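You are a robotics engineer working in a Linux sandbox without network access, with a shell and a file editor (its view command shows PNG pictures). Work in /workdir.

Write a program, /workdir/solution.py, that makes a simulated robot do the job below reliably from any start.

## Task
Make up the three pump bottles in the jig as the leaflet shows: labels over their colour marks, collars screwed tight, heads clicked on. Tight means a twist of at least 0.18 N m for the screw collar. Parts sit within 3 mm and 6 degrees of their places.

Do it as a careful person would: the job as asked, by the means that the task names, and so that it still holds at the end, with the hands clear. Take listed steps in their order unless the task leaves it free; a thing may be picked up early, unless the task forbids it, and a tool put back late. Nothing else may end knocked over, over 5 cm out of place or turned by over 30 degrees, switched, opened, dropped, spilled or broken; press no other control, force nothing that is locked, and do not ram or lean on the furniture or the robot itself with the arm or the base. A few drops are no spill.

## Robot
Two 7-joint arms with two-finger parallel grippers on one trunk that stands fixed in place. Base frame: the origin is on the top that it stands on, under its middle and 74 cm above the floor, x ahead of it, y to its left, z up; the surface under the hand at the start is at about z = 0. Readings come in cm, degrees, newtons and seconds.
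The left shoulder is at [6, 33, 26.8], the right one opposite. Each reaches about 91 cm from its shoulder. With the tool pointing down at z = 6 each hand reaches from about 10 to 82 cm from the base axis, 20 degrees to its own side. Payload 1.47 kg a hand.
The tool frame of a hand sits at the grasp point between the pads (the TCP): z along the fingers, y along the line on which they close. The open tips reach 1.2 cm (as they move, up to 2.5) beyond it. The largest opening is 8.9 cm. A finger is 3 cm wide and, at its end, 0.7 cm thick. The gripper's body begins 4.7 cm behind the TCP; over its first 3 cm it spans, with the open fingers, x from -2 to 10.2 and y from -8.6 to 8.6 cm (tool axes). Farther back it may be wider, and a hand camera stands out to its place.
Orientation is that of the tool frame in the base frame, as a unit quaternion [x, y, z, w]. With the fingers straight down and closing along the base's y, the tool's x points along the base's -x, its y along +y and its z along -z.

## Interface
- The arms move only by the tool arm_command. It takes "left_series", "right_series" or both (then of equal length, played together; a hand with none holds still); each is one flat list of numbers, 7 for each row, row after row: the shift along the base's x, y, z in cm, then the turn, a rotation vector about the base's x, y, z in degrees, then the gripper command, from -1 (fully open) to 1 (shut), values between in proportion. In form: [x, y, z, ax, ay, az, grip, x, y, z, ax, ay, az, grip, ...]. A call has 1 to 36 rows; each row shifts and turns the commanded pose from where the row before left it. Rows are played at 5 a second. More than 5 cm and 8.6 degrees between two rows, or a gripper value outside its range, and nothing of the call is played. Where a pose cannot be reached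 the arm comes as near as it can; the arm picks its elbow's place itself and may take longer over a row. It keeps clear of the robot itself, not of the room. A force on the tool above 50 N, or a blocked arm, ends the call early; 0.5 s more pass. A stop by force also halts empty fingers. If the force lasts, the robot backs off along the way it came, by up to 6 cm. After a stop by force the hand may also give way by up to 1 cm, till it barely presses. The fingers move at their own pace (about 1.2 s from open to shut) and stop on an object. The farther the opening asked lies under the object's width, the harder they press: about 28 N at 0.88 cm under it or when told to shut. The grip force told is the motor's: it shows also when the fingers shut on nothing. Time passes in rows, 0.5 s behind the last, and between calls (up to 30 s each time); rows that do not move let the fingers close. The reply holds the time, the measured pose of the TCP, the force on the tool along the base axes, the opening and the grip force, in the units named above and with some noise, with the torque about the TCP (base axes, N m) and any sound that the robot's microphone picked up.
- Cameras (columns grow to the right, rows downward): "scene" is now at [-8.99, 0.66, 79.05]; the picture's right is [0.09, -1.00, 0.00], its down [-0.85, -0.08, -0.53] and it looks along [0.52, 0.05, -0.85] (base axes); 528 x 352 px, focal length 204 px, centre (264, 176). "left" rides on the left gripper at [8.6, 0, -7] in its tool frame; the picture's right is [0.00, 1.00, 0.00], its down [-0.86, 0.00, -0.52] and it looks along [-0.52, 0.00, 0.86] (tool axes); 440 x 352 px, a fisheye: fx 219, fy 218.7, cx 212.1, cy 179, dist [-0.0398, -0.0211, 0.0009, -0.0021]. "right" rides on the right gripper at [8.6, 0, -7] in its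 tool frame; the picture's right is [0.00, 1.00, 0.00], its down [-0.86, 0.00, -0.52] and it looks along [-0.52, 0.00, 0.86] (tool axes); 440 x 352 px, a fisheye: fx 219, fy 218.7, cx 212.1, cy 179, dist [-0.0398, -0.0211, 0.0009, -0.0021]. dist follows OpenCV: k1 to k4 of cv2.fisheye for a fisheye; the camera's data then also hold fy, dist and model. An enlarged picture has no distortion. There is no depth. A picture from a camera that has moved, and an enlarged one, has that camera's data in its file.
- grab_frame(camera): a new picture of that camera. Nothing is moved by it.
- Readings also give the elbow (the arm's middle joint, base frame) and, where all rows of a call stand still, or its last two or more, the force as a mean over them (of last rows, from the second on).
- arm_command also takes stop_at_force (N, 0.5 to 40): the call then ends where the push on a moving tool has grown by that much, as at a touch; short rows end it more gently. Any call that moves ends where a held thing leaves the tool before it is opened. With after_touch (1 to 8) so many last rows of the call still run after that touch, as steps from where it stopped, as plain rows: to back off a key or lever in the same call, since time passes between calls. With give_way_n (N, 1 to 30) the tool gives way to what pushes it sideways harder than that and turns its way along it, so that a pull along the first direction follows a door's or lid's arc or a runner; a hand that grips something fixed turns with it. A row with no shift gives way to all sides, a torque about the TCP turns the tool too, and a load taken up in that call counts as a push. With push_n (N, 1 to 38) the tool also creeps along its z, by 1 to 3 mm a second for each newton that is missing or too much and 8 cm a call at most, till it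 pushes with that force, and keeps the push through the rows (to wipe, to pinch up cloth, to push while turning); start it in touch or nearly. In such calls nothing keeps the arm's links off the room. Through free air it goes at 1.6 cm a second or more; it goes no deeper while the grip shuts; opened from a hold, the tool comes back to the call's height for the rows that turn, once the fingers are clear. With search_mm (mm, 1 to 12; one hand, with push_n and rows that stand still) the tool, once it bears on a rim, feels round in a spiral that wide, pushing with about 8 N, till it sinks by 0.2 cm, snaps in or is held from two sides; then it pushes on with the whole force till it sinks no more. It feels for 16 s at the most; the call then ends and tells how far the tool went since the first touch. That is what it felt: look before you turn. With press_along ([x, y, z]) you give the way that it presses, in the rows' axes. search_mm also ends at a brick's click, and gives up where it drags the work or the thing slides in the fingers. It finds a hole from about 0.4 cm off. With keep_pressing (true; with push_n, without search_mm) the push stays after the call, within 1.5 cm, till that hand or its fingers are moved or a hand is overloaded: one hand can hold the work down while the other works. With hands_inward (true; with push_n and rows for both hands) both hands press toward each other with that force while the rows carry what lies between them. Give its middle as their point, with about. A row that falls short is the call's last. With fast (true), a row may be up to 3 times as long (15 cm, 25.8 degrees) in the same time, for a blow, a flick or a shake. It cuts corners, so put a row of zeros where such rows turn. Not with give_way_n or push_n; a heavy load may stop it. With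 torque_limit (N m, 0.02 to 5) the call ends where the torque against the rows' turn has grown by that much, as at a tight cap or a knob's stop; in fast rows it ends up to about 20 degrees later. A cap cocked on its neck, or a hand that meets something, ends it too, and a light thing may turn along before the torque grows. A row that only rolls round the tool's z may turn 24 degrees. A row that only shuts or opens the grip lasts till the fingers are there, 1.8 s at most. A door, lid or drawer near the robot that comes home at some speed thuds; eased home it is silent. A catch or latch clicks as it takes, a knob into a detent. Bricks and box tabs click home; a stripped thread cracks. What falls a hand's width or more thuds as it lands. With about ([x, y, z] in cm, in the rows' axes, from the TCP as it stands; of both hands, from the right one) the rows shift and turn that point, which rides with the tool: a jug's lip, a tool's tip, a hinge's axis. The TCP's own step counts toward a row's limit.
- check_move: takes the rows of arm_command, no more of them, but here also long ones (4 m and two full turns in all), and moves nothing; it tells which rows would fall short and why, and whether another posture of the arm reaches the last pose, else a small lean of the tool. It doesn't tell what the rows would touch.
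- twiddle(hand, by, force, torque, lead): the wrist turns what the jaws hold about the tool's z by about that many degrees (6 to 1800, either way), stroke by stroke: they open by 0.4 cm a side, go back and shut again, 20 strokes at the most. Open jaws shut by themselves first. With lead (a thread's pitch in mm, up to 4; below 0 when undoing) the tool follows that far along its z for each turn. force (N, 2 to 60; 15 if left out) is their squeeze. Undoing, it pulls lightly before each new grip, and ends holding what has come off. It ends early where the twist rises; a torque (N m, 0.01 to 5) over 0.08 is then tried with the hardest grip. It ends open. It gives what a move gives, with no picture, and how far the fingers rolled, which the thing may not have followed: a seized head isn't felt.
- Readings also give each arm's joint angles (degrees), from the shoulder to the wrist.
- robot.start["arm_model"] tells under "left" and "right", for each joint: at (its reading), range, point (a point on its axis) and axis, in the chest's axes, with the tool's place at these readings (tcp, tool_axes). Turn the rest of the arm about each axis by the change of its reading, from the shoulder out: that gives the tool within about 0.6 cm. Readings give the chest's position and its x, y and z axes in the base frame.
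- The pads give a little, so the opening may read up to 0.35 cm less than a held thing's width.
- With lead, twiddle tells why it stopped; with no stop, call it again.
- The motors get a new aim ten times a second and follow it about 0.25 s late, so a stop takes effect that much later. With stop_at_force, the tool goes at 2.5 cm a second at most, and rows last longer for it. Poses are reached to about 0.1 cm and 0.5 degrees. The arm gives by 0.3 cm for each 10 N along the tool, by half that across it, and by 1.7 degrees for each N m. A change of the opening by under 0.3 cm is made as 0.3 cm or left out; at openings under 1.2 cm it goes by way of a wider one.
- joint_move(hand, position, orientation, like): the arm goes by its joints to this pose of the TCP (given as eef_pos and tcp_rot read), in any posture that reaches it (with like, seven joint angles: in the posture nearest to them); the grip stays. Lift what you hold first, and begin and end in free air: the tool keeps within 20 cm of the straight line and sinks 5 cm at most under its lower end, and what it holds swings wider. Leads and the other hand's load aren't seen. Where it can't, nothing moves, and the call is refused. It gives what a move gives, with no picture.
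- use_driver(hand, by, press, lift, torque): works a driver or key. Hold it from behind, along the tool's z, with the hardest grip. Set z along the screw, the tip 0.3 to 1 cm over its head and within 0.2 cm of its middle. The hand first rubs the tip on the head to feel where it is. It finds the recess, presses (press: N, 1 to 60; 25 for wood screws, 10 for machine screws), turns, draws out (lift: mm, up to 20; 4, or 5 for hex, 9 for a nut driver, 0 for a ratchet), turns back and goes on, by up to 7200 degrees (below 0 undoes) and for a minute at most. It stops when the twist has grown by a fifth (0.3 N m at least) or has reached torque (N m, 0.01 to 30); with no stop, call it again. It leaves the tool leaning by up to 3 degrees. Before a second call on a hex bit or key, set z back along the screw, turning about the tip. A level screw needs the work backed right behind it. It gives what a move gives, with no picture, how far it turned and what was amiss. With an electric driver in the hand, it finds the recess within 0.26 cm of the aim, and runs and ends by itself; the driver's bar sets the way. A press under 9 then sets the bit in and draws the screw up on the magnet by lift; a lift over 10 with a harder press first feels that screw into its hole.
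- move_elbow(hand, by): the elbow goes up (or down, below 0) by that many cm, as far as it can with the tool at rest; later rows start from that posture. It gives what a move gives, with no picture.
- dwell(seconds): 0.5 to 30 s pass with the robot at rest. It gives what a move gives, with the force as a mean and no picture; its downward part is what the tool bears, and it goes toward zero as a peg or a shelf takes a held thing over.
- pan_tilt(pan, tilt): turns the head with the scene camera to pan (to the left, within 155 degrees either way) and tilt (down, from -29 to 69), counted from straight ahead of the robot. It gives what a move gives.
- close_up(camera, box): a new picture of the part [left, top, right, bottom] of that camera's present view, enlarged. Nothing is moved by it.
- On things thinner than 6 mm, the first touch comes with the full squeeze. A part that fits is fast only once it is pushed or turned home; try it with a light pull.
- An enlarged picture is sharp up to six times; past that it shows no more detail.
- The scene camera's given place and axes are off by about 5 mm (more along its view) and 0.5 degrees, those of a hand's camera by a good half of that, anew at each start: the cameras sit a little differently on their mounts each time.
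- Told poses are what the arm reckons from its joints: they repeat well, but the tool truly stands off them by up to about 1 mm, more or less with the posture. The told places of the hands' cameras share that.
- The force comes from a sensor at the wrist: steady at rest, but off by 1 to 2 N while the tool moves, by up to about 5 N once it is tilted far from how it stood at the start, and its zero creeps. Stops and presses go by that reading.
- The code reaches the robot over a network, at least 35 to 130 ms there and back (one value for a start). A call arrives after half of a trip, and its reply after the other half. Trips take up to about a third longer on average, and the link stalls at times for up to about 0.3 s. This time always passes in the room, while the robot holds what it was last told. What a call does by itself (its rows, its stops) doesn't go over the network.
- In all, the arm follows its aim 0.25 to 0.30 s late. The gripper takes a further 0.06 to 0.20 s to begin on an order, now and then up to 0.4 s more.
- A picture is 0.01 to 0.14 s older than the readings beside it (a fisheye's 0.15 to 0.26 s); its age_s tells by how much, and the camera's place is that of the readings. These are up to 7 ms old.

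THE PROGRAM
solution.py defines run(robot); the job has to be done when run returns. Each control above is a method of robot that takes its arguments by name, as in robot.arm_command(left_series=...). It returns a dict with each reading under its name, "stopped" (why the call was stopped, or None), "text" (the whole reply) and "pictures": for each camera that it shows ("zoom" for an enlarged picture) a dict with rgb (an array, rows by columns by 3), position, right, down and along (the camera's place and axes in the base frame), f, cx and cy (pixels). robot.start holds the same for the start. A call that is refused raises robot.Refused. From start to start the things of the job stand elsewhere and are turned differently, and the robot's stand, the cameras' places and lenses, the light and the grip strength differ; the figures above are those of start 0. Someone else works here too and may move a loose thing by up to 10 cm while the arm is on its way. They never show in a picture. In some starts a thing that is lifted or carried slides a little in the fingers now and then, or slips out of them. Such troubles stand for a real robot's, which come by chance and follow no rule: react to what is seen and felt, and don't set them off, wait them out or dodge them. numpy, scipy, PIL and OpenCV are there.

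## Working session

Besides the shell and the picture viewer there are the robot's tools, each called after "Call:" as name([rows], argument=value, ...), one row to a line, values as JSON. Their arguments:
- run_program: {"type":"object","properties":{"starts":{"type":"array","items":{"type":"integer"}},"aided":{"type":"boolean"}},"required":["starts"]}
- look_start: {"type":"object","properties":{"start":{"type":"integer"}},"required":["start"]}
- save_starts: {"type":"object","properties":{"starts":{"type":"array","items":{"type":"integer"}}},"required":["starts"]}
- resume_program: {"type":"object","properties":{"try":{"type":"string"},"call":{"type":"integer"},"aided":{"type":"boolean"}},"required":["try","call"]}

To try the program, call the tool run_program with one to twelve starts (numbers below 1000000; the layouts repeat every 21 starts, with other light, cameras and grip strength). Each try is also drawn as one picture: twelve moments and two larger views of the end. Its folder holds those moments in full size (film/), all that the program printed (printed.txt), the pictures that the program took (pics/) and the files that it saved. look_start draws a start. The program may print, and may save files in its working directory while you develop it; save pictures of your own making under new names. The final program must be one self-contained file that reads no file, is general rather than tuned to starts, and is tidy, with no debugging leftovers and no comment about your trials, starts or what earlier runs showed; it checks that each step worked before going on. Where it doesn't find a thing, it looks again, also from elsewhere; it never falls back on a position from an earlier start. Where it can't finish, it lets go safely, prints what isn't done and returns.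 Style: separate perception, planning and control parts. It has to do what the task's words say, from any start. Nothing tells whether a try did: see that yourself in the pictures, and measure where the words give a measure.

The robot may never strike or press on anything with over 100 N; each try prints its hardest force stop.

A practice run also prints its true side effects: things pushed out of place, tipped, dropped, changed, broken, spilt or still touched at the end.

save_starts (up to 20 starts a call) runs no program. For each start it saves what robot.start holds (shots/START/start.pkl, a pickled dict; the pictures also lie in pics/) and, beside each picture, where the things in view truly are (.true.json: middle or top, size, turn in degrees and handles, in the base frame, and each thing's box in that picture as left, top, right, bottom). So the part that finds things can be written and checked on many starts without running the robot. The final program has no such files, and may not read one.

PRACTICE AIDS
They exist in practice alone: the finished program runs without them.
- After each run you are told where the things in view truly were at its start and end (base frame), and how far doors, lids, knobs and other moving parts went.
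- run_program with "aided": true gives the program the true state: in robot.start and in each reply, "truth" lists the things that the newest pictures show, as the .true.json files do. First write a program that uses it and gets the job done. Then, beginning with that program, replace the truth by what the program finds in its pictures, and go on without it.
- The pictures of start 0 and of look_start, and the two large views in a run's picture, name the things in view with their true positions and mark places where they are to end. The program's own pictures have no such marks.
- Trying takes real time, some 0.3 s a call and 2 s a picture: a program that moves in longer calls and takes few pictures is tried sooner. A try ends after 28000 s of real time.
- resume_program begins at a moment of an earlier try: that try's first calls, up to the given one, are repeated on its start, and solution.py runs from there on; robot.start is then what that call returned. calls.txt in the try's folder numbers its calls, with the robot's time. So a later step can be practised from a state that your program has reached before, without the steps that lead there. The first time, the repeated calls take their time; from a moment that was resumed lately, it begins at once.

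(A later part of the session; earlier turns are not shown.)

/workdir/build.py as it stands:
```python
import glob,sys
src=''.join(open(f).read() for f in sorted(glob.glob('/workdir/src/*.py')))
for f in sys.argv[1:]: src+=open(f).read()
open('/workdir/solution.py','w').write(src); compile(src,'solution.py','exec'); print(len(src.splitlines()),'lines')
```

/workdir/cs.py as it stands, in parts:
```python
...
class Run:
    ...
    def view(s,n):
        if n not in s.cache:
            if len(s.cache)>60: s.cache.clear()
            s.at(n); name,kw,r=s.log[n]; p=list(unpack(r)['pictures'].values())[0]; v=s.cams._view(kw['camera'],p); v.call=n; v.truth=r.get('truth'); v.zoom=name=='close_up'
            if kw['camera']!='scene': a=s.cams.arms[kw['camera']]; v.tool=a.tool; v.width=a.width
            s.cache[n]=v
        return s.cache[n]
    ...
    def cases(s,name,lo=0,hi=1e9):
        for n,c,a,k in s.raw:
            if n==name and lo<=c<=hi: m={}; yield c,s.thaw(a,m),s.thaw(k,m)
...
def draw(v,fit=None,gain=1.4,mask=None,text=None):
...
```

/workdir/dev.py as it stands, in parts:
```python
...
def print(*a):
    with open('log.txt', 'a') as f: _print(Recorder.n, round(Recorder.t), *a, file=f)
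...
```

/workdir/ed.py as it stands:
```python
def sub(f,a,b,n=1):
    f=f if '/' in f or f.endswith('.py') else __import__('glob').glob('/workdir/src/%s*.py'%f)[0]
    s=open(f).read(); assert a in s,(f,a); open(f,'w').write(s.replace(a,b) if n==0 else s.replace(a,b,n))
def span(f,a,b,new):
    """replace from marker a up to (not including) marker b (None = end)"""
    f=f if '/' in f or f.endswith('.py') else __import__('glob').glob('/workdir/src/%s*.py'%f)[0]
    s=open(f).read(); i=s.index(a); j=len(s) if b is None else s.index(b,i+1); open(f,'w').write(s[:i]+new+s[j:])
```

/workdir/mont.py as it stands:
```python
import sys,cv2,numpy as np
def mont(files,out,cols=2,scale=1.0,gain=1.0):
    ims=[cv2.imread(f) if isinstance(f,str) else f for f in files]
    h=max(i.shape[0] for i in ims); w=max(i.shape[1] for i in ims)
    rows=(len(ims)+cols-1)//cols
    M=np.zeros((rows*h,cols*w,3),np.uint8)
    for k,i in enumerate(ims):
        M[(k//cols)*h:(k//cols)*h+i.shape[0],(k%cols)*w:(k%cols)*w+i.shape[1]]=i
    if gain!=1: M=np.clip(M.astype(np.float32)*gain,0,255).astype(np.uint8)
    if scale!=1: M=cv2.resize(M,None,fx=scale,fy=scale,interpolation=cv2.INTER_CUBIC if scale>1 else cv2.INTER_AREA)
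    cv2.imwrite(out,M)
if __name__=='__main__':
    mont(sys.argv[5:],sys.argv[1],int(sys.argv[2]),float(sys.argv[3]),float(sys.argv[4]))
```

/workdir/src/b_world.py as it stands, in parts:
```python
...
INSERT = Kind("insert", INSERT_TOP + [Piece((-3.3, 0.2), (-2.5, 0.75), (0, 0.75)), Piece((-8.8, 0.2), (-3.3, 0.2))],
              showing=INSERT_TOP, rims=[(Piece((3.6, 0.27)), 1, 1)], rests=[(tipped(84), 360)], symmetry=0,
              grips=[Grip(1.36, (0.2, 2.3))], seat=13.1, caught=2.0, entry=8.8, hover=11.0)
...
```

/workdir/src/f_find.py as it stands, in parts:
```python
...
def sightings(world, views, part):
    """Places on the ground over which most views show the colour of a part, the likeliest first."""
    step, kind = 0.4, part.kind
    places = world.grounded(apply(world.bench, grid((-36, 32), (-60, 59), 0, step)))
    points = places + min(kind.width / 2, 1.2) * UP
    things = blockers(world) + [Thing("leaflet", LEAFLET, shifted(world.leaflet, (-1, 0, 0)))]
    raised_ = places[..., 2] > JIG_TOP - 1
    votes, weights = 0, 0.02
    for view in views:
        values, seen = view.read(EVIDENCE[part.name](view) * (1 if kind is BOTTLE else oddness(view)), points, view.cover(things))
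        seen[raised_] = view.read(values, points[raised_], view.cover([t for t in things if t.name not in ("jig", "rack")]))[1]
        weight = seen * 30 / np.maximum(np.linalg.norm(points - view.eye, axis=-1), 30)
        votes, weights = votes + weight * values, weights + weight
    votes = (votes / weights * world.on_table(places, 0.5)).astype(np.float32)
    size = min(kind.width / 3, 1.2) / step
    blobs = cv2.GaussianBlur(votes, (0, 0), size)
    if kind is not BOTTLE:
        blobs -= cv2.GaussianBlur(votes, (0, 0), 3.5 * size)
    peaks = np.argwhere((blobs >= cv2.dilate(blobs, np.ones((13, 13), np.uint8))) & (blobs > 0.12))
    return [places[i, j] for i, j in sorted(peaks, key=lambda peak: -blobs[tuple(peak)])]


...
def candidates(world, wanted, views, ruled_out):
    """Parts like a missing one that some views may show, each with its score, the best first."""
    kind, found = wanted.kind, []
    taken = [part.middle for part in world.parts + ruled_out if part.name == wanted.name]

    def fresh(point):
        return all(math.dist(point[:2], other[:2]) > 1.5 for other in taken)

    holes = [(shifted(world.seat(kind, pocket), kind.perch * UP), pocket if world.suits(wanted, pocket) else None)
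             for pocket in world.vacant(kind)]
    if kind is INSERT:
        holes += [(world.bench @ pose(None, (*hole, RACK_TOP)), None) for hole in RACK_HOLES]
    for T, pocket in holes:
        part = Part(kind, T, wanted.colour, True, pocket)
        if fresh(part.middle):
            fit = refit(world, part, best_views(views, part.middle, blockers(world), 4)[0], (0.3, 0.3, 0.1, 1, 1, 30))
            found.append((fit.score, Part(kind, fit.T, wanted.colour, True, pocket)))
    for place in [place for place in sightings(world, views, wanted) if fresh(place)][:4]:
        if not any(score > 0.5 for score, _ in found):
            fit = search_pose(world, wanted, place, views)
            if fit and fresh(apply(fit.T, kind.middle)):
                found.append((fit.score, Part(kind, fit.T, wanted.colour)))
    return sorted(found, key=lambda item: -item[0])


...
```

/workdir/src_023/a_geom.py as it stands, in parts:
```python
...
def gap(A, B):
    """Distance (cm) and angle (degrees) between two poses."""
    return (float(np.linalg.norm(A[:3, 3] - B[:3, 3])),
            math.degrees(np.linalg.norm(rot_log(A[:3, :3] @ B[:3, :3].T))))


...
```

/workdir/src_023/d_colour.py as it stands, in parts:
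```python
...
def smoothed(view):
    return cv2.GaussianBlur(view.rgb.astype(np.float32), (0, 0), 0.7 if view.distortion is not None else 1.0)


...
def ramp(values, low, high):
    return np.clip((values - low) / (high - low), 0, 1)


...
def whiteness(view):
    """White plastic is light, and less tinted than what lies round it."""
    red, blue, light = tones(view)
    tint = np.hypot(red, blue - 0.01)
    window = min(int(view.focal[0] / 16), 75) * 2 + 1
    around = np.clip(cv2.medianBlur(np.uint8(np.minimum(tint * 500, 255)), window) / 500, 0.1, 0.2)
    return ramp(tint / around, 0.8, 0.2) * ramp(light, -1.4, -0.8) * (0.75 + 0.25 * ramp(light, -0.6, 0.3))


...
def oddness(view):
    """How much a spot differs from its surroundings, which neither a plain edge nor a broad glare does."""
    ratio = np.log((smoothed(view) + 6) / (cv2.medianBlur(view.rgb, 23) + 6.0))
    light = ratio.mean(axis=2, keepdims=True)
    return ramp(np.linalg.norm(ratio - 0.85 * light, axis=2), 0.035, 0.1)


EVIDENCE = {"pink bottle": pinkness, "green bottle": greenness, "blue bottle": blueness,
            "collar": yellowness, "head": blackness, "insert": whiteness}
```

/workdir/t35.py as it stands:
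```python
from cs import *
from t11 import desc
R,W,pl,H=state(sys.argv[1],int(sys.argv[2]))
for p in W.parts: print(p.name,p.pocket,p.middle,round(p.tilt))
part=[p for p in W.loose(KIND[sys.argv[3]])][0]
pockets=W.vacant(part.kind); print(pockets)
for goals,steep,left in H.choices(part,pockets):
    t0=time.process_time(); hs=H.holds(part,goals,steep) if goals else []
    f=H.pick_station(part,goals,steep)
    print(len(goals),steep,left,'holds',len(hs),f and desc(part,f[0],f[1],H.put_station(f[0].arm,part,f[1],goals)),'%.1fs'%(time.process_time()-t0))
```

```bash
cd /workdir && sed -i 's/^part=\[p for/for p in W.parts:\n    if p.kind is COLLAR and p.pocket is not None: W.line_up(p)\npart=[p for/' t35.py && python3 t35.py 023_start2 888 head | tail -6
cat > t42.py <<'EOF'
from cs import *
R=Run(sys.argv[1]); call=int(sys.argv[2])
for c,a,k in R.cases('candidates',call,call):
    w,wanted,views,ro=a
    if wanted.name!='insert': continue
    ims=[]
    for v in views[:6]:
        ims.append(draw(v)); ims.append(cv2.cvtColor(np.uint8(255*whiteness(v)*oddness(v)),cv2.COLOR_GRAY2BGR))
        for t in v.truth or []:
            if 'insert' in t['name'] or 'pump' in t['name'] and 'head' not in t['name']: print(v.call,t['name'],t['centre'],t.get('size'),t.get('yaw'))
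    mont(ims,'v/a.png',4); print(len(views)); break
EOF
python3 t42.py 023_start15 637
```

```text
[1]
24 0 0 holds 0 None 0.3s
24 35 0 holds 0 None 0.4s
72 90 0 holds 0 None 0.7s
24 110 0 holds 10 r cost 8.5 hold 5.2 w1.7/3.5 pitch 65 tilt 25 az -85 tip [ 0.05  0.17 -0.89] | put 2.9 pocket 1 tilt 65 az -15 yaw 90 2.0s
72 180 6 holds 39 r cost 4.5 hold 3.1 w2.5/4.3 pitch 90 tilt 4 az -173 tip [-0.62  0.95  1.25] | put 1.1 pocket None tilt 4 az 97 yaw 97 2.1s
629 pump insert [33.9, 8.0, 10.5] [2.3, 2.3, 12.4] -123.0
629 pump insert [34.1, -0.5, 10.5] [2.3, 2.3, 12.4] -129.0
629 pump insert [48.0, -8.8, 0.9] [2.3, 2.3, 12.4] 172.0
629 pump kit board [32.0, -0.5, 5.2] [74.0, 30.0, 10.3] -90.0
629 pump bottle leaflet [58.9, -0.2, 13.3] [42.0, 19.3, 26.5] -90.0
633 pump insert [33.9, 8.0, 10.5] [2.3, 2.3, 12.4] -123.0
633 pump insert [34.1, -0.5, 10.5] [2.3, 2.3, 12.4] -129.0
633 pump insert [48.0, -8.8, 0.9] [2.3, 2.3, 12.4] 172.0
633 pump kit board [32.0, -0.5, 5.2] [74.0, 30.0, 10.3] -90.0
633 pump bottle leaflet [58.9, -0.2, 13.3] [42.0, 19.3, 26.5] -90.0
637 pump insert [33.9, 8.0, 10.5] [2.3, 2.3, 12.4] -123.0
637 pump insert [34.1, -0.5, 10.5] [2.3, 2.3, 12.4] -129.0
637 pump insert [48.0, -8.8, 0.9] [2.3, 2.3, 12.4] 172.0
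637 pump kit board [32.0, -0.5, 5.2] [74.0, 30.0, 10.3] -90.0
637 pump bottle leaflet [58.9, -0.2, 13.3] [42.0, 19.3, 26.5] -90.0
3
```

View /workdir/v/a.png

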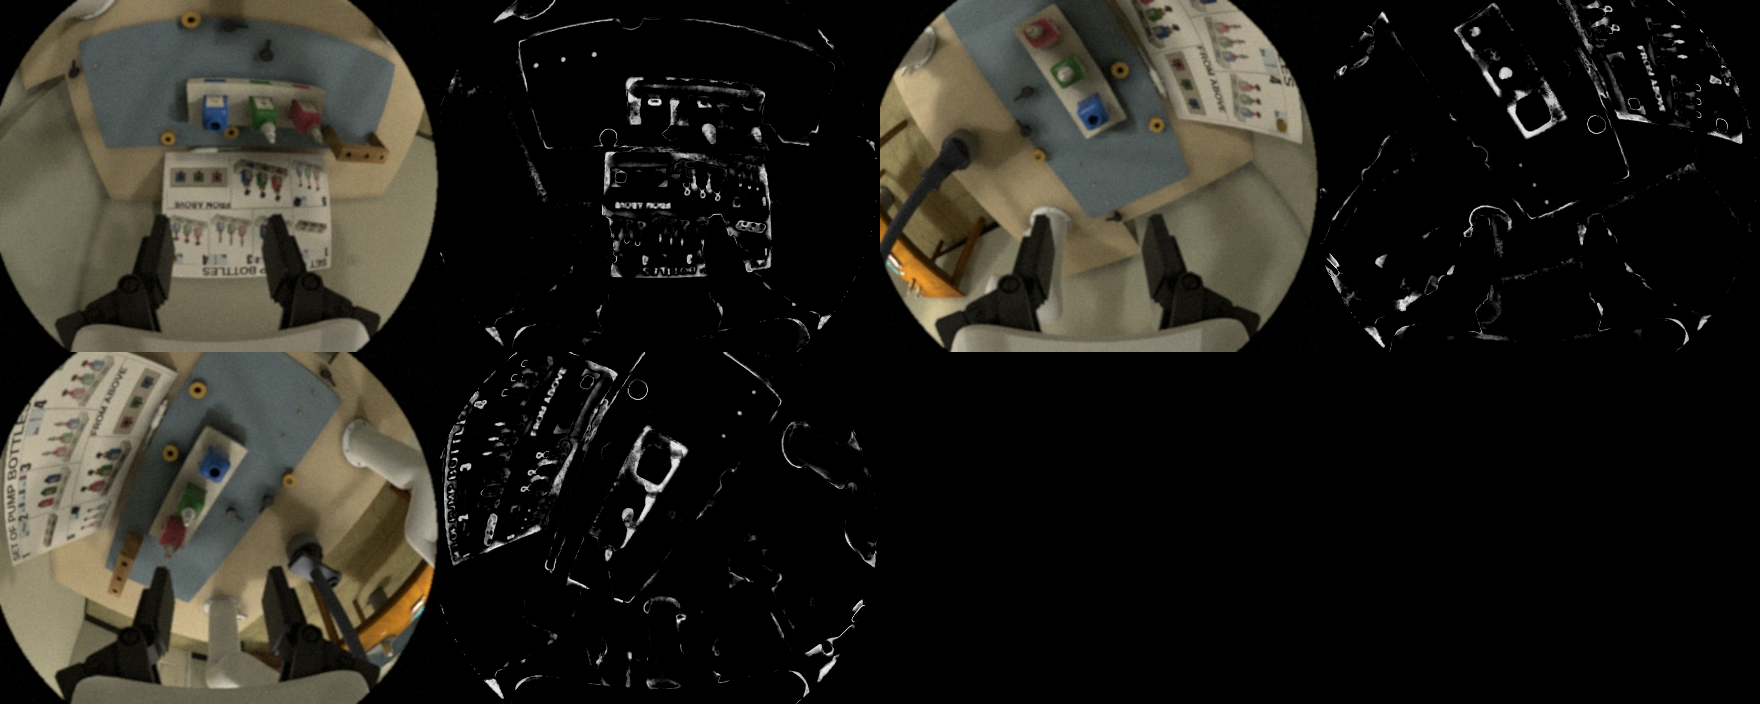

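```bash
cd /workdir && cat > t43.py <<'EOF'
from cs import *
import lib,glob
old=whiteness
@cached
def new(view):
    window = min(int(view.focal[0] / 24), 75) * 2 + 1
    ridge=cv2.morphologyEx(np.log(smoothed(view)[...,2]+6),cv2.MORPH_TOPHAT,np.ones((window,window),np.uint8))
    return old(view)*ramp(ridge,0.06,0.22)
if sys.argv[1]=='show':
  R=Run('023_start15')
  for c,a,k in R.cases('candidates',637,637):
    w,wanted,views,ro=a
    if wanted.name!='insert': continue
    ims=[]
    for v in views[:6]:
        ims.append(draw(v)); ims.append(cv2.cvtColor(np.uint8(255*new(v)),cv2.COLOR_GRAY2BGR))
    mont(ims,'v/a.png',4)
    lib.EVIDENCE['insert']=new
    print(sightings(w,views,wanted)[:8]); print([(s,p.middle) for s,p in candidates(w,wanted,views,ro)]); break
else:
  for run in sorted(glob.glob('runs/023_*'))[:6]:
    R=Run(run[5:]); rows=[]
    for name in('refit','measure','candidates'):
        for c,a,k in R.cases(name):
            if a[1].kind is not INSERT or name=='candidates' and c>200: continue
            r=[]
            for ev in(old,new):
                lib.EVIDENCE['insert']=ev
                f=getattr(lib,name)(*a,**k)
                r.append((f[0][0],f[0][1].T) if name=='candidates' else (f.score,f.T))
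            rows.append('%s %.2f>%.2f d%.2f'%(name[0],r[0][0],r[1][0],gap(r[0][1],r[1][1])[0]))
    print(run,' | '.join(rows))
EOF
python3 t43.py show; timeout 500 python3 t43.py all
```

```text
[array([ 32.02, -13.31,   5.31]), array([30.83, -1.71,  5.31]), array([30.44,  7.49,  5.31]), array([30.43, -7.31,  5.31]), array([37.62, -8.92,  5.31]), array([ 30.42, -10.51,   5.31]), array([37.68, 35.88,  0.91]), array([33.28, 36.69,  0.01])]
[(0.3718500569739166, array([30.29, -1.88,  6.17])), (0.31824624325746986, array([30.23, -3.53,  6.17])), (0.31514203742170843, array([30.63,  5.49,  6.17])), (0.1773527727455859, array([ 32.46, -13.29,   6.16])), (0.049212946494511245, array([34.03, -9.3 , 14.92])), (0.02923109402433, array([41.07, 26.4 , 12.1 ])), (0.014598611348675128, array([41.06, 20.52, 12.12])), (0.0050740147088533015, array([41.07, 32.48, 12.11]))]
runs/023_start10 r 0.79>0.79 d0.00 | r 0.83>0.77 d0.01 | r 0.77>0.77 d0.00 | r 0.76>0.63 d0.00 | r 0.93>0.92 d0.00 | r 0.69>0.67 d0.00 | m 0.85>0.84 d0.00 | m 0.84>0.84 d0.00 | m 0.83>0.82 d0.00 | m 0.83>0.80 d0.00 | m 0.80>0.81 d0.00 | m 0.79>0.76 d0.00 | c 0.73>0.72 d0.00 | c 0.71>0.70 d0.01 | c 0.65>0.62 d0.00
runs/023_start13 r 0.82>0.82 d0.00 | r 0.78>0.67 d0.01 | r 0.60>0.53 d0.01 | r 0.86>0.85 d0.00 | r 0.88>0.87 d0.00 | r 0.80>0.78 d0.00 | m 0.80>0.80 d0.00 | m 0.86>0.85 d0.00 | m 0.81>0.78 d0.00 | m 0.78>0.77 d0.00 | m 0.71>0.71 d0.00 | m 0.78>0.77 d0.00 | c 0.71>0.69 d0.00 | c 0.69>0.69 d0.00 | c 0.68>0.66 d0.01
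runs/023_start15 r 0.68>0.59 d0.01 | r 0.82>0.73 d0.00 | r 0.86>0.86 d0.00 | m 0.86>0.83 d0.00 | m 0.86>0.84 d0.00 | m 0.84>0.82 d0.01 | m 0.77>0.74 d0.00 | m 0.70>0.71 d0.00 | m 0.09>0.09 d0.18 | m 0.15>0.15 d0.06 | m 0.11>0.10 d0.61 | m 0.17>0.01 d4.67 | m 0.15>0.02 d1.32 | m 0.14>0.06 d3.10 | m 0.13>0.05 d2.51 | m 0.17>0.16 d5.80 | m 0.12>0.12 d5.82 | m 0.19>0.25 d5.29 | m 0.17>0.21 d1.36 | m 0.19>0.20 d5.64 | m 0.19>0.20 d5.64 | c 0.70>0.66 d0.01 | c 0.68>0.65 d0.00 | c 0.65>0.63 d0.00
runs/023_start18 r 0.85>0.83 d0.00 | r 0.81>0.76 d0.00 | r 0.83>0.82 d0.00 | r 0.72>0.72 d0.00 | r 0.67>0.59 d0.01 | r 0.76>0.74 d0.00 | m 0.87>0.87 d0.00 | m 0.84>0.84 d0.00 | m 0.85>0.85 d0.00 | m 0.85>0.79 d0.00 | m 0.83>0.83 d0.00 | m 0.79>0.76 d0.00 | m 0.52>0.53 d0.02 | m 0.53>0.54 d0.01 | c 0.75>0.74 d0.00 | c 0.72>0.70 d0.01 | c 0.72>0.70 d0.00
runs/023_start19 r 0.67>0.59 d0.01 | r 0.70>0.59 d0.01 | r 0.59>0.53 d0.00 | r 0.83>0.80 d0.00 | r 0.80>0.74 d0.00 | r 0.89>0.89 d0.00 | m 0.83>0.82 d0.00 | m 0.82>0.82 d0.00 | m 0.79>0.77 d0.00 | m 0.72>0.69 d0.01 | m 0.64>0.65 d0.00 | m 0.65>0.64 d0.00 | c 0.67>0.66 d0.01 | c 0.67>0.64 d0.01 | c 0.65>0.62 d0.01
runs/023_start2 r 0.85>0.83 d0.00 | r 0.78>0.69 d0.02 | r 0.67>0.60 d0.01 | r 0.85>0.83 d0.00 | r 0.89>0.88 d0.00 | r 0.70>0.68 d0.00 | m 0.81>0.79 d0.01 | m 0.78>0.76 d0.01 | m 0.74>0.74 d0.02 | m 0.67>0.65 d0.00 | m 0.71>0.71 d0.00 | m 0.62>0.56 d0.02 | m 0.74>0.71 d0.00 | m 0.69>0.68 d0.00 | m 0.64>0.57 d0.01 | c 0.73>0.71 d0.00 | c 0.67>0.65 d0.00 | c 0.64>0.60 d0.01
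```

View /workdir/v/a.png

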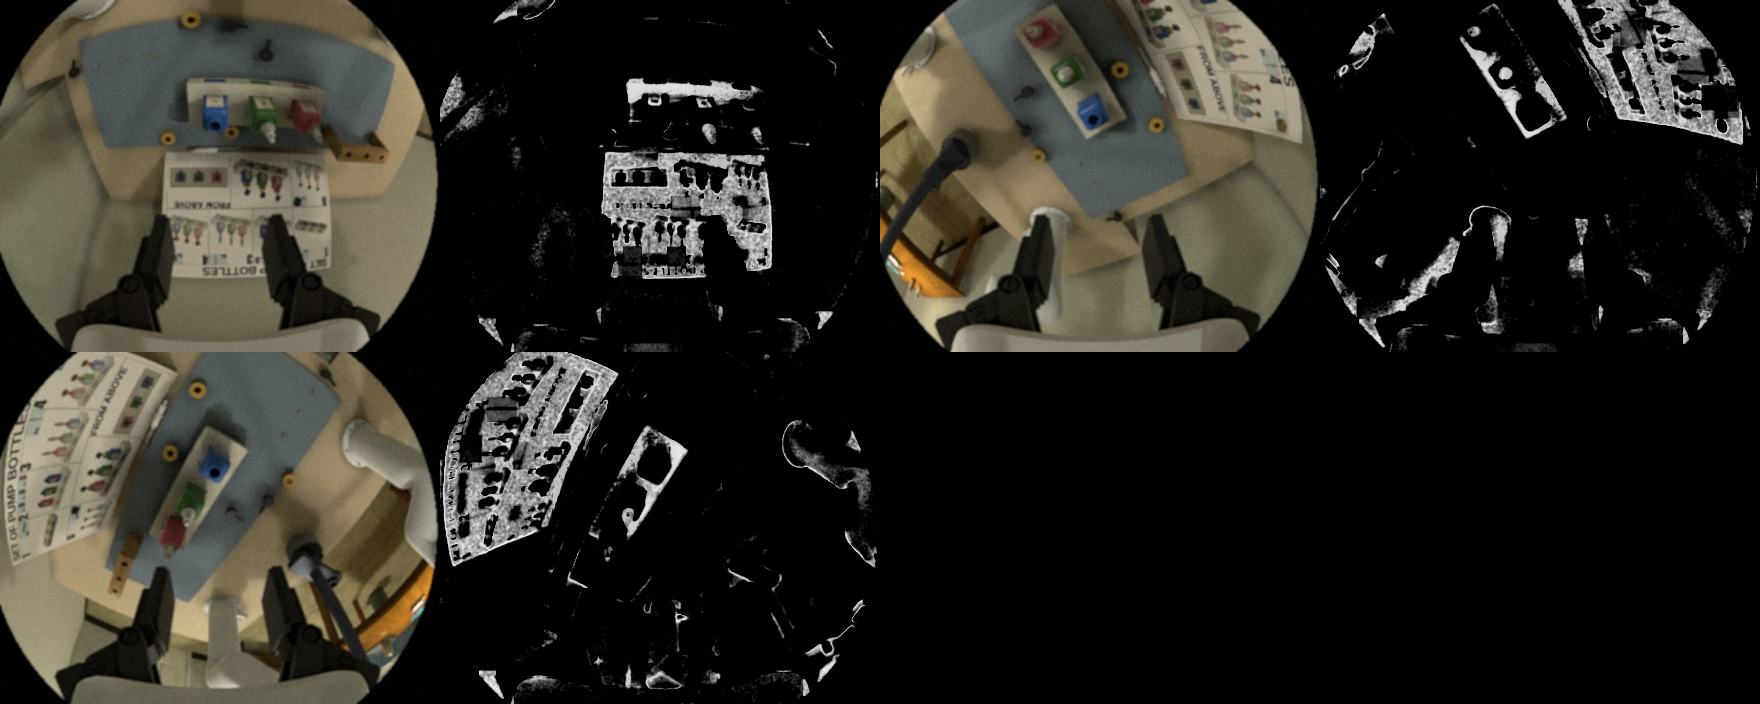

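```bash
cd /workdir && python3 - <<'EOF'
from ed import *
sub('d_','''    """White plastic is light, and less tinted than what lies round it."""''','''    """White plastic is light, less tinted than what lies round it, and in a wide view a narrow bright streak."""''')
sub('d_','''    return ramp(tint / around, 0.8, 0.2) * ramp(light, -1.4, -0.8) * (0.75 + 0.25 * ramp(light, -0.6, 0.3))
''','''    white = ramp(tint / around, 0.8, 0.2) * ramp(light, -1.4, -0.8) * (0.75 + 0.25 * ramp(light, -0.6, 0.3))
    if view.distortion is None:
        return white
    streaks = cv2.morphologyEx(np.log(smoothed(view)[..., 2] + 6), cv2.MORPH_TOPHAT, np.ones((19, 19), np.uint8))
    return white * ramp(streaks, 0.06, 0.22)
''')
sub('f_','''    return [places[i, j] for i, j in sorted(peaks, key=lambda peak: -blobs[tuple(peak)])]''','''    rank = np.where(raised_, 0.3, 1.0) * blobs
    return [places[i, j] for i, j in sorted(peaks, key=lambda peak: -rank[tuple(peak)])]''')
sub('f_','''if fresh(place)][:4]:''','''if fresh(place)][:6]:''')
EOF
python3 build.py dev.py; rm -rf src_024; cp -r src src_024
```

```text
2557 lines
```

Call:
run_program(starts=[41,43,44,46,48,53,54,56,57,58,60,61], aided=true)

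```text
start 41: the program ran to its end; ended at 1690 s after 1078 calls; force stops 0; side effects: none; picture: runs/024_start41/film.png
truly, at the start (base frame, cm): pink refill bottle middle [15.1, 5.7, 2.2], turned -65.0 degrees; pump insert middle [46.0, 37.5, 7.7], turned -90.0 degrees; green refill bottle middle [24.2, 32.8, 6.3], turned 47.0 degrees; pump insert middle [46.0, 31.5, 7.7], turned -90.0 degrees; blue refill bottle middle [49.8, 8.0, 6.3], turned 140.0 degrees; pump insert middle [46.0, 25.5, 7.7], turned -90.0 degrees; screw collar middle [48.3, -23.3, 1.8], turned 175.0 degrees; pump head middle [29.4, 8.7, 2.2], turned -147.0 degrees; screw collar middle [48.3, -13.2, 1.8], turned -85.0 degrees; pump head middle [43.5, -17.3, 2.2], turned -168.0 degrees; screw collar middle [49.3, -28.0, 1.8], turned 3.0 degrees; pump head middle [30.6, -29.7, 2.2], turned -161.0 degrees; bottle jig middle [39.0, 4.5, 3.1], turned -90.0 degrees; pump kit board middle [37.0, 4.5, 5.2], turned -90.0 degrees; pump bottle leaflet middle [64.7, 5.7, 13.3], turned -89.0 degrees
truly, at the end (base frame, cm): pink refill bottle middle [39.0, 13.0, 7.7], turned -91.0 degrees; pump insert middle [39.0, 13.0, 10.5], turned -126.0 degrees; green refill bottle middle [39.0, 4.5, 7.7], turned -90.0 degrees; pump insert middle [39.0, 4.4, 10.5], turned -133.0 degrees; blue refill bottle middle [39.0, -4.0, 7.7], turned -90.0 degrees; pump insert middle [39.0, -4.0, 10.5], turned -133.0 degrees; screw collar middle [39.0, -4.0, 12.7], turned 1.0 degrees; pump head middle [38.0, 13.0, 16.7], turned -88.0 degrees; screw collar middle [39.0, 4.5, 12.7], turned 105.0 degrees; pump head middle [38.0, -4.0, 16.7], turned -92.0 degrees; screw collar middle [39.0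, 13.0, 12.7], turned -118.0 degrees; pump head middle [38.0, 4.4, 16.8], turned -89.0 degrees; bottle jig middle [39.0, 4.5, 3.1], turned -90.0 degrees; pump kit board middle [37.0, 4.5, 5.2], turned -90.0 degrees; pump bottle leaflet middle [64.7, 5.7, 13.3], turned -89.0 degrees

start 43: the program ran to its end; ended at 1429 s after 933 calls; force stops 0; side effects: none; picture: runs/024_start43/film.png
truly, at the start (base frame, cm): pink refill bottle middle [26.8, 7.2, 6.3], turned -46.0 degrees; pump insert middle [46.0, 17.5, 7.7], turned -90.0 degrees; green refill bottle middle [24.8, -2.3, 6.3], turned 141.0 degrees; pump insert middle [46.0, 11.5, 7.7], turned -90.0 degrees; blue refill bottle middle [42.6, -35.5, 6.3], turned 158.0 degrees; pump insert middle [46.0, 5.5, 7.7], turned -90.0 degrees; screw collar middle [21.5, -37.3, 1.6], turned 151.0 degrees; pump head middle [20.7, -54.0, 1.3], turned -154.0 degrees; screw collar middle [46.2, -49.2, 1.8], turned -42.0 degrees; pump head middle [32.8, -39.0, 2.2], turned 117.0 degrees; screw collar middle [36.1, -53.6, 1.4], turned 162.0 degrees; pump head middle [49.5, -29.9, 2.2], turned 70.0 degrees; pump bottle leaflet middle [64.6, -12.7, 13.3], turned -90.0 degrees; bottle jig middle [39.0, -15.5, 3.1], turned -90.0 degrees; pump kit board middle [37.0, -15.5, 5.2], turned -90.0 degrees
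truly, at the end (base frame, cm): pink refill bottle middle [39.0, -7.0, 7.7], turned -90.0 degrees; pump insert middle [39.0, -7.0, 10.5], turned -133.0 degrees; green refill bottle middle [39.0, -15.5, 7.7], turned -91.0 degrees; pump insert middle [39.0, -15.5, 10.5], turned -121.0 degrees; blue refill bottle middle [39.0, -24.0, 7.7], turned -90.0 degrees; pump insert middle [39.0, -24.0, 10.5], turned -119.0 degrees; screw collar middle [39.0, -7.0, 12.7], turned -31.0 degrees; pump head middle [38.0, -15.5, 16.7], turned -91.0 degrees; screw collar middle [39.0, -15.5, 12.7], turned 170.0 degrees; pump head middle [38.0, -23.9, 16.7], turned -91.0 degrees; screw collar middle [39.0, -24.0, 12.7], turned -1.0 degrees; pump head middle [37.9, -7.0, 16.7], turned -92.0 degrees; bottle jig middle [39.0, -15.5, 3.1], turned -90.0 degrees; pump kit board middle [37.0, -15.5, 5.2], turned -90.0 degrees

start 44: the program ran to its end; ended at 1390 s after 841 calls; force stops 0; side effects: none; picture: runs/024_start44/film.png
truly, at the start (base frame, cm): pink refill bottle middle [26.7, 29.5, 2.8], turned 3.0 degrees; pump insert middle [46.0, 17.5, 7.7], turned -90.0 degrees; green refill bottle middle [37.9, 6.9, 6.3], turned 75.0 degrees; pump insert middle [46.0, 11.5, 7.7], turned -90.0 degrees; blue refill bottle middle [49.3, -46.7, 6.3], turned 162.0 degrees; pump insert middle [46.0, 5.5, 7.7], turned -90.0 degrees; screw collar middle [49.5, -15.7, 1.8], turned -145.0 degrees; pump head middle [25.4, -16.2, 2.2], turned 129.0 degrees; screw collar middle [38.0, -38.1, 1.8], turned 165.0 degrees; pump head middle [48.4, -25.9, 2.2], turned -49.0 degrees; screw collar middle [24.7, -40.6, 1.8], turned -175.0 degrees; pump head middle [25.8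, -50.7, 2.2], turned 43.0 degrees; bottle jig middle [39.0, -15.5, 3.1], turned -90.0 degrees; pump kit board middle [37.0, -15.5, 5.2], turned -90.0 degrees; pump bottle leaflet middle [64.0, -15.5, 13.3], turned -90.0 degrees
truly, at the end (base frame, cm): pink refill bottle middle [39.0, -7.0, 7.7], turned -90.0 degrees; pump insert middle [39.0, -7.0, 10.5], turned -117.0 degrees; green refill bottle middle [39.0, -15.5, 7.7], turned -91.0 degrees; pump insert middle [39.0, -15.5, 10.5], turned -113.0 degrees; blue refill bottle middle [39.0, -24.0, 7.7], turned -90.0 degrees; pump insert middle [39.1, -24.0, 10.5], turned -114.0 degrees; screw collar middle [39.0, -7.0, 12.7], turned 25.0 degrees; pump head middle [38.0, -15.4, 16.7], turned -93.0 degrees; screw collar middle [39.0, -15.5, 12.7], turned 8.0 degrees; pump head middle [38.0, -24.0, 16.8], turned -90.0 degrees; screw collar middle [39.0, -24.0, 12.7], turned -12.0 degrees; pump head middle [37.9, -7.0, 16.8], turned -90.0 degrees; bottle jig middle [39.0, -15.5, 3.1], turned -90.0 degrees; pump kit board middle [37.0, -15.5, 5.2], turned -90.0 degrees

start 46: the program ran to its end; ended at 643 s after 484 calls; force stops 0; side effects: none; picture: runs/024_start46/film.png
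truly, at the start (base frame, cm): pink refill bottle middle [34.0, 12.3, 6.3], turned -150.0 degrees; pump insert middle [46.0, 27.5, 7.7], turned -90.0 degrees; green refill bottle middle [49.6, 39.0, 2.2], turned -20.0 degrees; pump insert middle [46.0, 21.5, 7.7], turned -90.0 degrees; blue refill bottle middle [45.5, -37.8, 6.3], turned 79.0 degrees; pump insert middle [46.0, 15.5, 7.7], turned -90.0 degrees; screw collar middle [35.8, -43.5, 1.5], turned -79.0 degrees; pump head middle [15.7, -4.9, 1.3], turned 47.0 degrees; screw collar middle [26.4, -14.5, 1.8], turned 55.0 degrees; pump head middle [24.4, -36.4, 2.2], turned -10.0 degrees; screw collar middle [52.9, -30.4, 1.5], turned -73.0 degrees; pump head middle [37.9, -31.3, 2.2], turned -139.0 degrees; bottle jig middle [39.0, -5.5, 3.1], turned -90.0 degrees; pump kit board middle [37.0, -5.5, 5.2], turned -90.0 degrees; pump bottle leaflet middle [64.2, -5.2, 13.3], turned -91.0 degrees
truly, at the end (base frame, cm): pink refill bottle middle [39.0, 3.0, 7.7], turned -90.0 degrees; pump insert middle [39.0, 3.0, 10.5], turned -124.0 degrees; green refill bottle middle [39.1, -5.5, 7.7], turned -90.0 degrees; pump insert middle [39.1, -5.4, 10.5], turned -124.0 degrees; blue refill bottle middle [39.0, -13.9, 7.7], turned -90.0 degrees; pump insert middle [53.4, -4.2, 0.9], turned 6.0 degrees; screw collar middle [35.8, -43.5, 1.4], turned -79.0 degrees; pump head middle [15.7, -4.9, 1.3], turned 47.0 degrees; screw collar middle [26.4, -14.5, 1.8], turned 55.0 degrees; pump head middle [24.4, -36.4, 2.2], turned -10.0 degrees; screw collar middle [52.9, -30.4, 1.5], turned -73.0 degrees; pump head middle [37.9, -31.3, 2.2], turned -139.0 degrees

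start 48: the program ran to its end; ended at 1544 s after 985 calls; force stops 0; side effects: none; picture: runs/024_start48/film.png
truly, at the start (base frame, cm): pink refill bottle middle [29.5, 16.7, 6.3], turned -113.0 degrees; pump insert middle [46.0, 37.5, 7.7], turned -90.0 degrees; green refill bottle middle [41.1, 36.3, 6.3], turned 88.0 degrees; pump insert middle [46.0, 31.5, 7.7], turned -90.0 degrees; blue refill bottle middle [36.8, -13.8, 6.3], turned 87.0 degrees; pump insert middle [46.0, 25.5, 7.7], turned -90.0 degrees; screw collar middle [49.6, -28.4, 1.8], turned -170.0 degrees; pump head middle [31.0, -29.1, 2.2], turned -31.0 degrees; screw collar middle [28.5, 0.2, 1.8], turned -6.0 degrees; pump head middle [40.3, -34.7, 1.3], turned -85.0 degrees; screw collar middle [48.4, -33.8, 1.4], turned -124.0 degrees; pump head middle [20.2, 0.9, 1.3], turned -146.0 degrees; bottle jig middle [39.0, 4.5, 3.1], turned -90.0 degrees; pump kit board middle [37.0, 4.5, 5.2], turned -90.0 degrees; pump bottle leaflet middle [64.3, -0.9, 13.3], turned -92.0 degrees
truly, at the end (base frame, cm): pink refill bottle middle [39.0, 13.0, 7.7], turned -90.0 degrees; pump insert middle [39.1, 12.9, 10.5], turned -130.0 degrees; green refill bottle middle [39.0, 4.5, 7.7], turned -90.0 degrees; pump insert middle [39.0, 4.4, 10.5], turned -135.0 degrees; blue refill bottle middle [39.0, -4.0, 7.7], turned -91.0 degrees; pump insert middle [39.0, -4.0, 10.5], turned -123.0 degrees; screw collar middle [39.0, 4.5, 12.7], turned 65.0 degrees; pump head middle [37.9, 4.4, 16.7], turned -90.0 degrees; screw collar middle [39.0, -4.0, 12.7], turned 167.0 degrees; pump head middle [38.0, 12.9, 16.7], turned -89.0 degrees; screw collar middle [39.0, 13.0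, 12.7], turned 122.0 degrees; pump head middle [38.0, -4.0, 16.7], turned -91.0 degrees; bottle jig middle [39.0, 4.5, 3.1], turned -90.0 degrees; pump kit board middle [37.0, 4.5, 5.2], turned -90.0 degrees

start 53: the program ran to its end; ended at 1633 s after 1006 calls; force stops 0; side effects: none; picture: runs/024_start53/film.png
truly, at the start (base frame, cm): pink refill bottle middle [40.6, 49.0, 2.2], turned -4.0 degrees; pump insert middle [46.0, 37.5, 7.7], turned -90.0 degrees; green refill bottle middle [26.8, 49.1, 2.2], turned -14.0 degrees; pump insert middle [46.0, 31.5, 7.7], turned -90.0 degrees; blue refill bottle middle [29.1, 7.2, 6.3], turned -121.0 degrees; pump insert middle [46.0, 25.5, 7.7], turned -90.0 degrees; screw collar middle [39.3, -33.5, 1.4], turned 133.0 degrees; pump head middle [49.3, 0.0, 2.2], turned -63.0 degrees; screw collar middle [38.6, -25.4, 1.8], turned -124.0 degrees; pump head middle [25.5, -2.1, 2.2], turned -85.0 degrees; screw collar middle [50.5, -6.8, 1.8], turned -94.0 degrees; pump head middle [30.6, -13.6, 2.2], turned 60.0 degrees; bottle jig middle [39.0, 4.5, 3.1], turned -90.0 degrees; pump kit board middle [37.0, 4.5, 5.2], turned -90.0 degrees; pump bottle leaflet middle [64.0, 4.5, 13.3], turned -90.0 degrees
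truly, at the end (base frame, cm): pink refill bottle middle [39.0, 13.0, 7.7], turned -90.0 degrees; pump insert middle [39.1, 13.0, 10.5], turned -130.0 degrees; green refill bottle middle [39.0, 4.5, 7.7], turned -90.0 degrees; pump insert middle [39.1, 4.5, 10.5], turned -127.0 degrees; blue refill bottle middle [39.0, -4.0, 7.7], turned -90.0 degrees; pump insert middle [39.1, -4.0, 10.5], turned -136.0 degrees; screw collar middle [39.0, 13.0, 12.7], turned -122.0 degrees; pump head middle [38.0, -4.0, 16.7], turned -90.0 degrees; screw collar middle [39.0, -4.0, 12.7], turned 60.0 degrees; pump head middle [38.0, 4.5, 16.7], turned -88.0 degrees; screw collar middle [39.0, 4.5, 12.7], turned 67.0 degrees; pump head middle [38.0, 13.0, 16.7], turned -92.0 degrees; bottle jig middle [39.0, 4.5, 3.1], turned -90.0 degrees; pump kit board middle [37.0, 4.5, 5.2], turned -90.0 degrees; pump bottle leaflet middle [64.0, 4.5, 13.3], turned -90.0 degrees

start 54: the program ran to its end; ended at 1438 s after 929 calls; force stops 0; side effects: none; picture: runs/024_start54/film.png
truly, at the start (base frame, cm): pink refill bottle middle [31.5, 31.0, 6.3], turned -117.0 degrees; pump insert middle [46.0, 27.5, 7.7], turned -90.0 degrees; green refill bottle middle [39.8, 40.4, 2.2], turned 5.0 degrees; pump insert middle [46.0, 21.5, 7.7], turned -90.0 degrees; blue refill bottle middle [40.3, -29.1, 6.3], turned 109.0 degrees; pump insert middle [46.0, 15.5, 7.7], turned -90.0 degrees; screw collar middle [22.3, -13.3, 1.8], turned 28.0 degrees; pump head middle [20.9, -25.7, 1.3], turned 171.0 degrees; screw collar middle [25.3, -5.1, 1.8], turned -107.0 degrees; pump head middle [49.1, -41.1, 2.2], turned 94.0 degrees; screw collar middle [52.8, -30.8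, 1.5], turned 45.0 degrees; pump head middle [32.8, -35.4, 2.2], turned -142.0 degrees; bottle jig middle [39.0, -5.5, 3.1], turned -90.0 degrees; pump kit board middle [37.0, -5.5, 5.2], turned -90.0 degrees; pump bottle leaflet middle [63.8, -3.3, 13.3], turned -89.0 degrees
truly, at the end (base frame, cm): pink refill bottle middle [39.0, 3.0, 7.7], turned -90.0 degrees; pump insert middle [39.0, 3.1, 10.5], turned -125.0 degrees; green refill bottle middle [39.0, -5.5, 7.7], turned -90.0 degrees; pump insert middle [39.0, -5.5, 10.5], turned -138.0 degrees; blue refill bottle middle [39.0, -14.0, 7.7], turned -90.0 degrees; pump insert middle [39.0, -14.0, 10.5], turned -139.0 degrees; screw collar middle [39.0, -5.5, 12.7], turned -146.0 degrees; pump head middle [38.0, -14.0, 16.7], turned -91.0 degrees; screw collar middle [39.0, 3.0, 12.7], turned 82.0 degrees; pump head middle [38.0, -5.4, 16.7], turned -91.0 degrees; screw collar middle [39.0, -14.0, 12.7], turned -125.0 degrees; pump head middle [37.9, 3.1, 16.7], turned -91.0 degrees

start 56: the program ran to its end; ended at 1705 s after 1118 calls; force stops 0; side effects: none; picture: runs/024_start56/film.png
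truly, at the start (base frame, cm): pink refill bottle middle [15.1, 2.0, 2.2], turned 73.0 degrees; pump insert middle [46.0, 27.5, 7.7], turned -90.0 degrees; green refill bottle middle [38.4, 38.1, 2.2], turned -30.0 degrees; pump insert middle [46.0, 21.5, 7.7], turned -90.0 degrees; blue refill bottle middle [25.3, -49.7, 2.2], turned 5.0 degrees; pump insert middle [46.0, 15.5, 7.7], turned -90.0 degrees; screw collar middle [49.1, -9.5, 1.8], turned -133.0 degrees; pump head middle [41.4, -38.8, 2.2], turned 167.0 degrees; screw collar middle [29.3, -9.4, 1.8], turned 144.0 degrees; pump head middle [39.4, -25.0, 2.2], turned 0.0 degrees; screw collar middle [30.2, -17.3, 1.8], turned -54.0 degrees; pump head middle [36.6, -31.5, 2.2], turned 126.0 degrees; bottle jig middle [39.0, -5.5, 3.1], turned -90.0 degrees; pump kit board middle [37.0, -5.5, 5.2], turned -90.0 degrees; pump bottle leaflet middle [64.0, -5.3, 13.3], turned -90.0 degrees
truly, at the end (base frame, cm): pink refill bottle middle [39.0, 3.0, 7.7], turned -91.0 degrees; pump insert middle [39.1, 3.0, 10.5], turned -116.0 degrees; green refill bottle middle [39.0, -5.5, 7.7], turned -90.0 degrees; pump insert middle [39.1, -5.5, 10.5], turned -127.0 degrees; blue refill bottle middle [39.0, -14.0, 7.7], turned -91.0 degrees; pump insert middle [39.0, -14.0, 10.5], turned -112.0 degrees; screw collar middle [39.0, -14.0, 12.7], turned 22.0 degrees; pump head middle [38.0, -5.5, 16.7], turned -91.0 degrees; screw collar middle [39.0, -5.5, 12.7], turned -44.0 degrees; pump head middle [38.0, -14.0, 16.9], turned -90.0 degrees; screw collar middle [39.0, 3.0, 12.7], turned 128.0 degrees; pump head middle [38.0, 3.0, 16.7], turned -91.0 degrees

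start 57: the program ran to its end; ended at 1477 s after 933 calls; force stops 0; side effects: none; picture: runs/024_start57/film.png
truly, at the start (base frame, cm): pink refill bottle middle [20.6, 14.0, 6.3], turned 115.0 degrees; pump insert middle [41.0, 32.5, 7.7], turned -90.0 degrees; green refill bottle middle [18.6, 26.2, 6.3], turned -70.0 degrees; pump insert middle [41.0, 26.5, 7.7], turned -90.0 degrees; blue refill bottle middle [42.1, -37.2, 6.3], turned 100.0 degrees; pump insert middle [41.0, 20.5, 7.7], turned -90.0 degrees; screw collar middle [42.0, -5.4, 1.8], turned 168.0 degrees; pump head middle [23.0, 0.5, 2.2], turned -93.0 degrees; screw collar middle [43.6, -19.5, 1.8], turned 25.0 degrees; pump head middle [18.6, -5.6, 2.2], turned -179.0 degrees; screw collar middle [17.3, -13.1, 1.8], turned -161.0 degrees; pump head middle [23.2, -39.4, 1.3], turned -108.0 degrees; bottle jig middle [34.0, -0.5, 3.1], turned -90.0 degrees; pump kit board middle [32.0, -0.5, 5.2], turned -90.0 degrees; pump bottle leaflet middle [58.9, -0.2, 13.3], turned -90.0 degrees
truly, at the end (base frame, cm): pink refill bottle middle [34.0, 8.0, 7.7], turned -91.0 degrees; pump insert middle [34.0, 7.9, 10.5], turned -134.0 degrees; green refill bottle middle [34.0, -0.5, 7.7], turned -90.0 degrees; pump insert middle [34.0, -0.5, 10.5], turned -133.0 degrees; blue refill bottle middle [34.0, -9.0, 7.7], turned -90.0 degrees; pump insert middle [34.1, -9.0, 10.5], turned -134.0 degrees; screw collar middle [34.0, 8.0, 12.7], turned -17.0 degrees; pump head middle [33.0, -0.5, 16.7], turned -90.0 degrees; screw collar middle [34.0, -9.0, 12.7], turned -145.0 degrees; pump head middle [32.9, 8.0, 16.8], turned -92.0 degrees; screw collar middle [34.0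, -0.5, 12.7], turned 26.0 degrees; pump head middle [33.0, -9.0, 16.8], turned -90.0 degrees; bottle jig middle [34.0, -0.5, 3.1], turned -90.0 degrees

start 58: the program ran to its end; ended at 1461 s after 948 calls; force stops 0; side effects: none; picture: runs/024_start58/film.png
truly, at the start (base frame, cm): pink refill bottle middle [37.6, 13.6, 6.3], turned 17.0 degrees; pump insert middle [46.0, 27.5, 7.7], turned -90.0 degrees; green refill bottle middle [28.3, 38.3, 2.2], turned 11.0 degrees; pump insert middle [46.0, 21.5, 7.7], turned -90.0 degrees; blue refill bottle middle [29.9, -9.2, 6.3], turned 39.0 degrees; pump insert middle [46.0, 15.5, 7.7], turned -90.0 degrees; screw collar middle [49.7, -9.6, 1.8], turned -108.0 degrees; pump head middle [39.9, -35.4, 2.2], turned -109.0 degrees; screw collar middle [50.2, -15.5, 1.8], turned -30.0 degrees; pump head middle [21.6, -44.6, 1.3], turned 102.0 degrees; screw collar middle [36.1, -40.9, 1.8], turned 25.0 degrees; pump head middle [47.5, -34.0, 2.2], turned 151.0 degrees; pump bottle leaflet middle [64.8, 1.2, 13.3], turned -90.0 degrees; bottle jig middle [39.0, -5.5, 3.1], turned -90.0 degrees; pump kit board middle [37.0, -5.5, 5.2], turned -90.0 degrees
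truly, at the end (base frame, cm): pink refill bottle middle [39.0, 3.0, 7.7], turned -90.0 degrees; pump insert middle [39.0, 3.0, 10.5], turned -118.0 degrees; green refill bottle middle [39.0, -5.5, 7.7], turned -90.0 degrees; pump insert middle [39.1, -5.5, 10.5], turned -118.0 degrees; blue refill bottle middle [39.0, -14.0, 7.7], turned -90.0 degrees; pump insert middle [39.0, -14.0, 10.5], turned -124.0 degrees; screw collar middle [39.0, -5.5, 12.7], turned 65.0 degrees; pump head middle [38.0, -14.0, 16.8], turned -90.0 degrees; screw collar middle [39.0, 3.0, 12.7], turned 150.0 degrees; pump head middle [38.0, 3.0, 16.7], turned -91.0 degrees; screw collar middle [39.0, -14.0, 12.7], turned -131.0 degrees; pump head middle [38.0, -5.5, 16.7], turned -91.0 degrees

start 60: the program ran to its end; ended at 1422 s after 915 calls; force stops 0; side effects: none; picture: runs/024_start60/film.png
truly, at the start (base frame, cm): pink refill bottle middle [24.2, 3.2, 6.3], turned -56.0 degrees; pump insert middle [46.0, 37.5, 7.7], turned -90.0 degrees; green refill bottle middle [37.7, 38.8, 6.3], turned 74.0 degrees; pump insert middle [46.0, 31.5, 7.7], turned -90.0 degrees; blue refill bottle middle [43.8, -24.0, 6.3], turned 104.0 degrees; pump insert middle [46.0, 25.5, 7.7], turned -90.0 degrees; screw collar middle [50.8, 15.3, 1.8], turned 100.0 degrees; pump head middle [29.7, -20.8, 2.2], turned -4.0 degrees; screw collar middle [35.0, -30.9, 1.8], turned 113.0 degrees; pump head middle [46.5, -33.6, 1.0], turned 23.0 degrees; screw collar middle [29.5, -11.1, 1.8], turned 106.0 degrees; pump head middle [50.0, -10.7, 2.2], turned 32.0 degrees; bottle jig middle [39.0, 4.5, 3.1], turned -90.0 degrees; pump bottle leaflet middle [64.4, 1.1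, 13.3], turned -89.0 degrees; pump kit board middle [37.0, 4.5, 5.2], turned -90.0 degrees
truly, at the end (base frame, cm): pink refill bottle middle [39.0, 13.0, 7.7], turned -91.0 degrees; pump insert middle [39.1, 13.0, 10.5], turned -50.0 degrees; green refill bottle middle [39.0, 4.5, 7.7], turned -90.0 degrees; pump insert middle [39.0, 4.5, 10.5], turned -137.0 degrees; blue refill bottle middle [39.0, -4.0, 7.7], turned -90.0 degrees; pump insert middle [39.0, -4.0, 10.5], turned -124.0 degrees; screw collar middle [39.0, 4.5, 12.7], turned -123.0 degrees; pump head middle [38.0, 4.6, 16.7], turned -92.0 degrees; screw collar middle [39.0, -4.0, 12.7], turned -66.0 degrees; pump head middle [38.0, 13.0, 16.7], turned -91.0 degrees; screw collar middle [39.0, 13.0, 12.7], turned -48.0 degrees; pump head middle [37.9, -4.0, 16.8], turned -90.0 degrees; bottle jig middle [39.0, 4.5, 3.1], turned -90.0 degrees; pump kit board middle [37.0, 4.5, 5.2], turned -90.0 degrees; pump bottle leaflet middle [64.4, 1.1, 13.3], turned -89.0 degrees

start 61: the program ran to its end; ended at 1508 s after 962 calls; force stops 0; side effects: none; picture: runs/024_start61/film.png
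truly, at the start (base frame, cm): pink refill bottle middle [25.3, 15.0, 6.3], turned -64.0 degrees; pump insert middle [46.0, 27.5, 7.7], turned -90.0 degrees; green refill bottle middle [60.1, 23.2, 2.2], turned 122.0 degrees; pump insert middle [46.0, 21.5, 7.7], turned -90.0 degrees; blue refill bottle middle [45.2, -38.0, 6.3], turned -87.0 degrees; pump insert middle [46.0, 15.5, 7.7], turned -90.0 degrees; screw collar middle [25.4, 6.1, 1.8], turned 40.0 degrees; pump head middle [31.5, -39.7, 2.2], turned -67.0 degrees; screw collar middle [42.5, -32.5, 1.8], turned -88.0 degrees; pump head middle [47.5, -25.4, 2.2], turned -177.0 degrees; screw collar middle [48.1, -12.2, 1.8], turned 56.0 degrees; pump head middle [15.7, -5.1, 1.3], turned 131.0 degrees; bottle jig middle [39.0, -5.5, 3.1], turned -90.0 degrees; pump bottle leaflet middle [63.8, -6.3, 13.3], turned -90.0 degrees; pump kit board middle [37.0, -5.5, 5.2], turned -90.0 degrees
truly, at the end (base frame, cm): pink refill bottle middle [39.0, 3.0, 7.7], turned -90.0 degrees; pump insert middle [39.0, 2.9, 10.5], turned -123.0 degrees; green refill bottle middle [39.0, -5.5, 7.7], turned -90.0 degrees; pump insert middle [39.0, -5.4, 10.5], turned -122.0 degrees; blue refill bottle middle [39.0, -14.0, 7.7], turned -90.0 degrees; pump insert middle [39.0, -14.1, 10.5], turned -133.0 degrees; screw collar middle [39.0, 3.0, 12.7], turned -165.0 degrees; pump head middle [37.9, -5.4, 16.9], turned -90.0 degrees; screw collar middle [39.0, -14.0, 12.7], turned 106.0 degrees; pump head middle [38.0, 3.0, 16.7], turned -92.0 degrees; screw collar middle [39.0, -5.5, 12.7], turned -139.0 degrees; pump head middle [37.9, -14.1, 16.7], turned -90.0 degrees
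```

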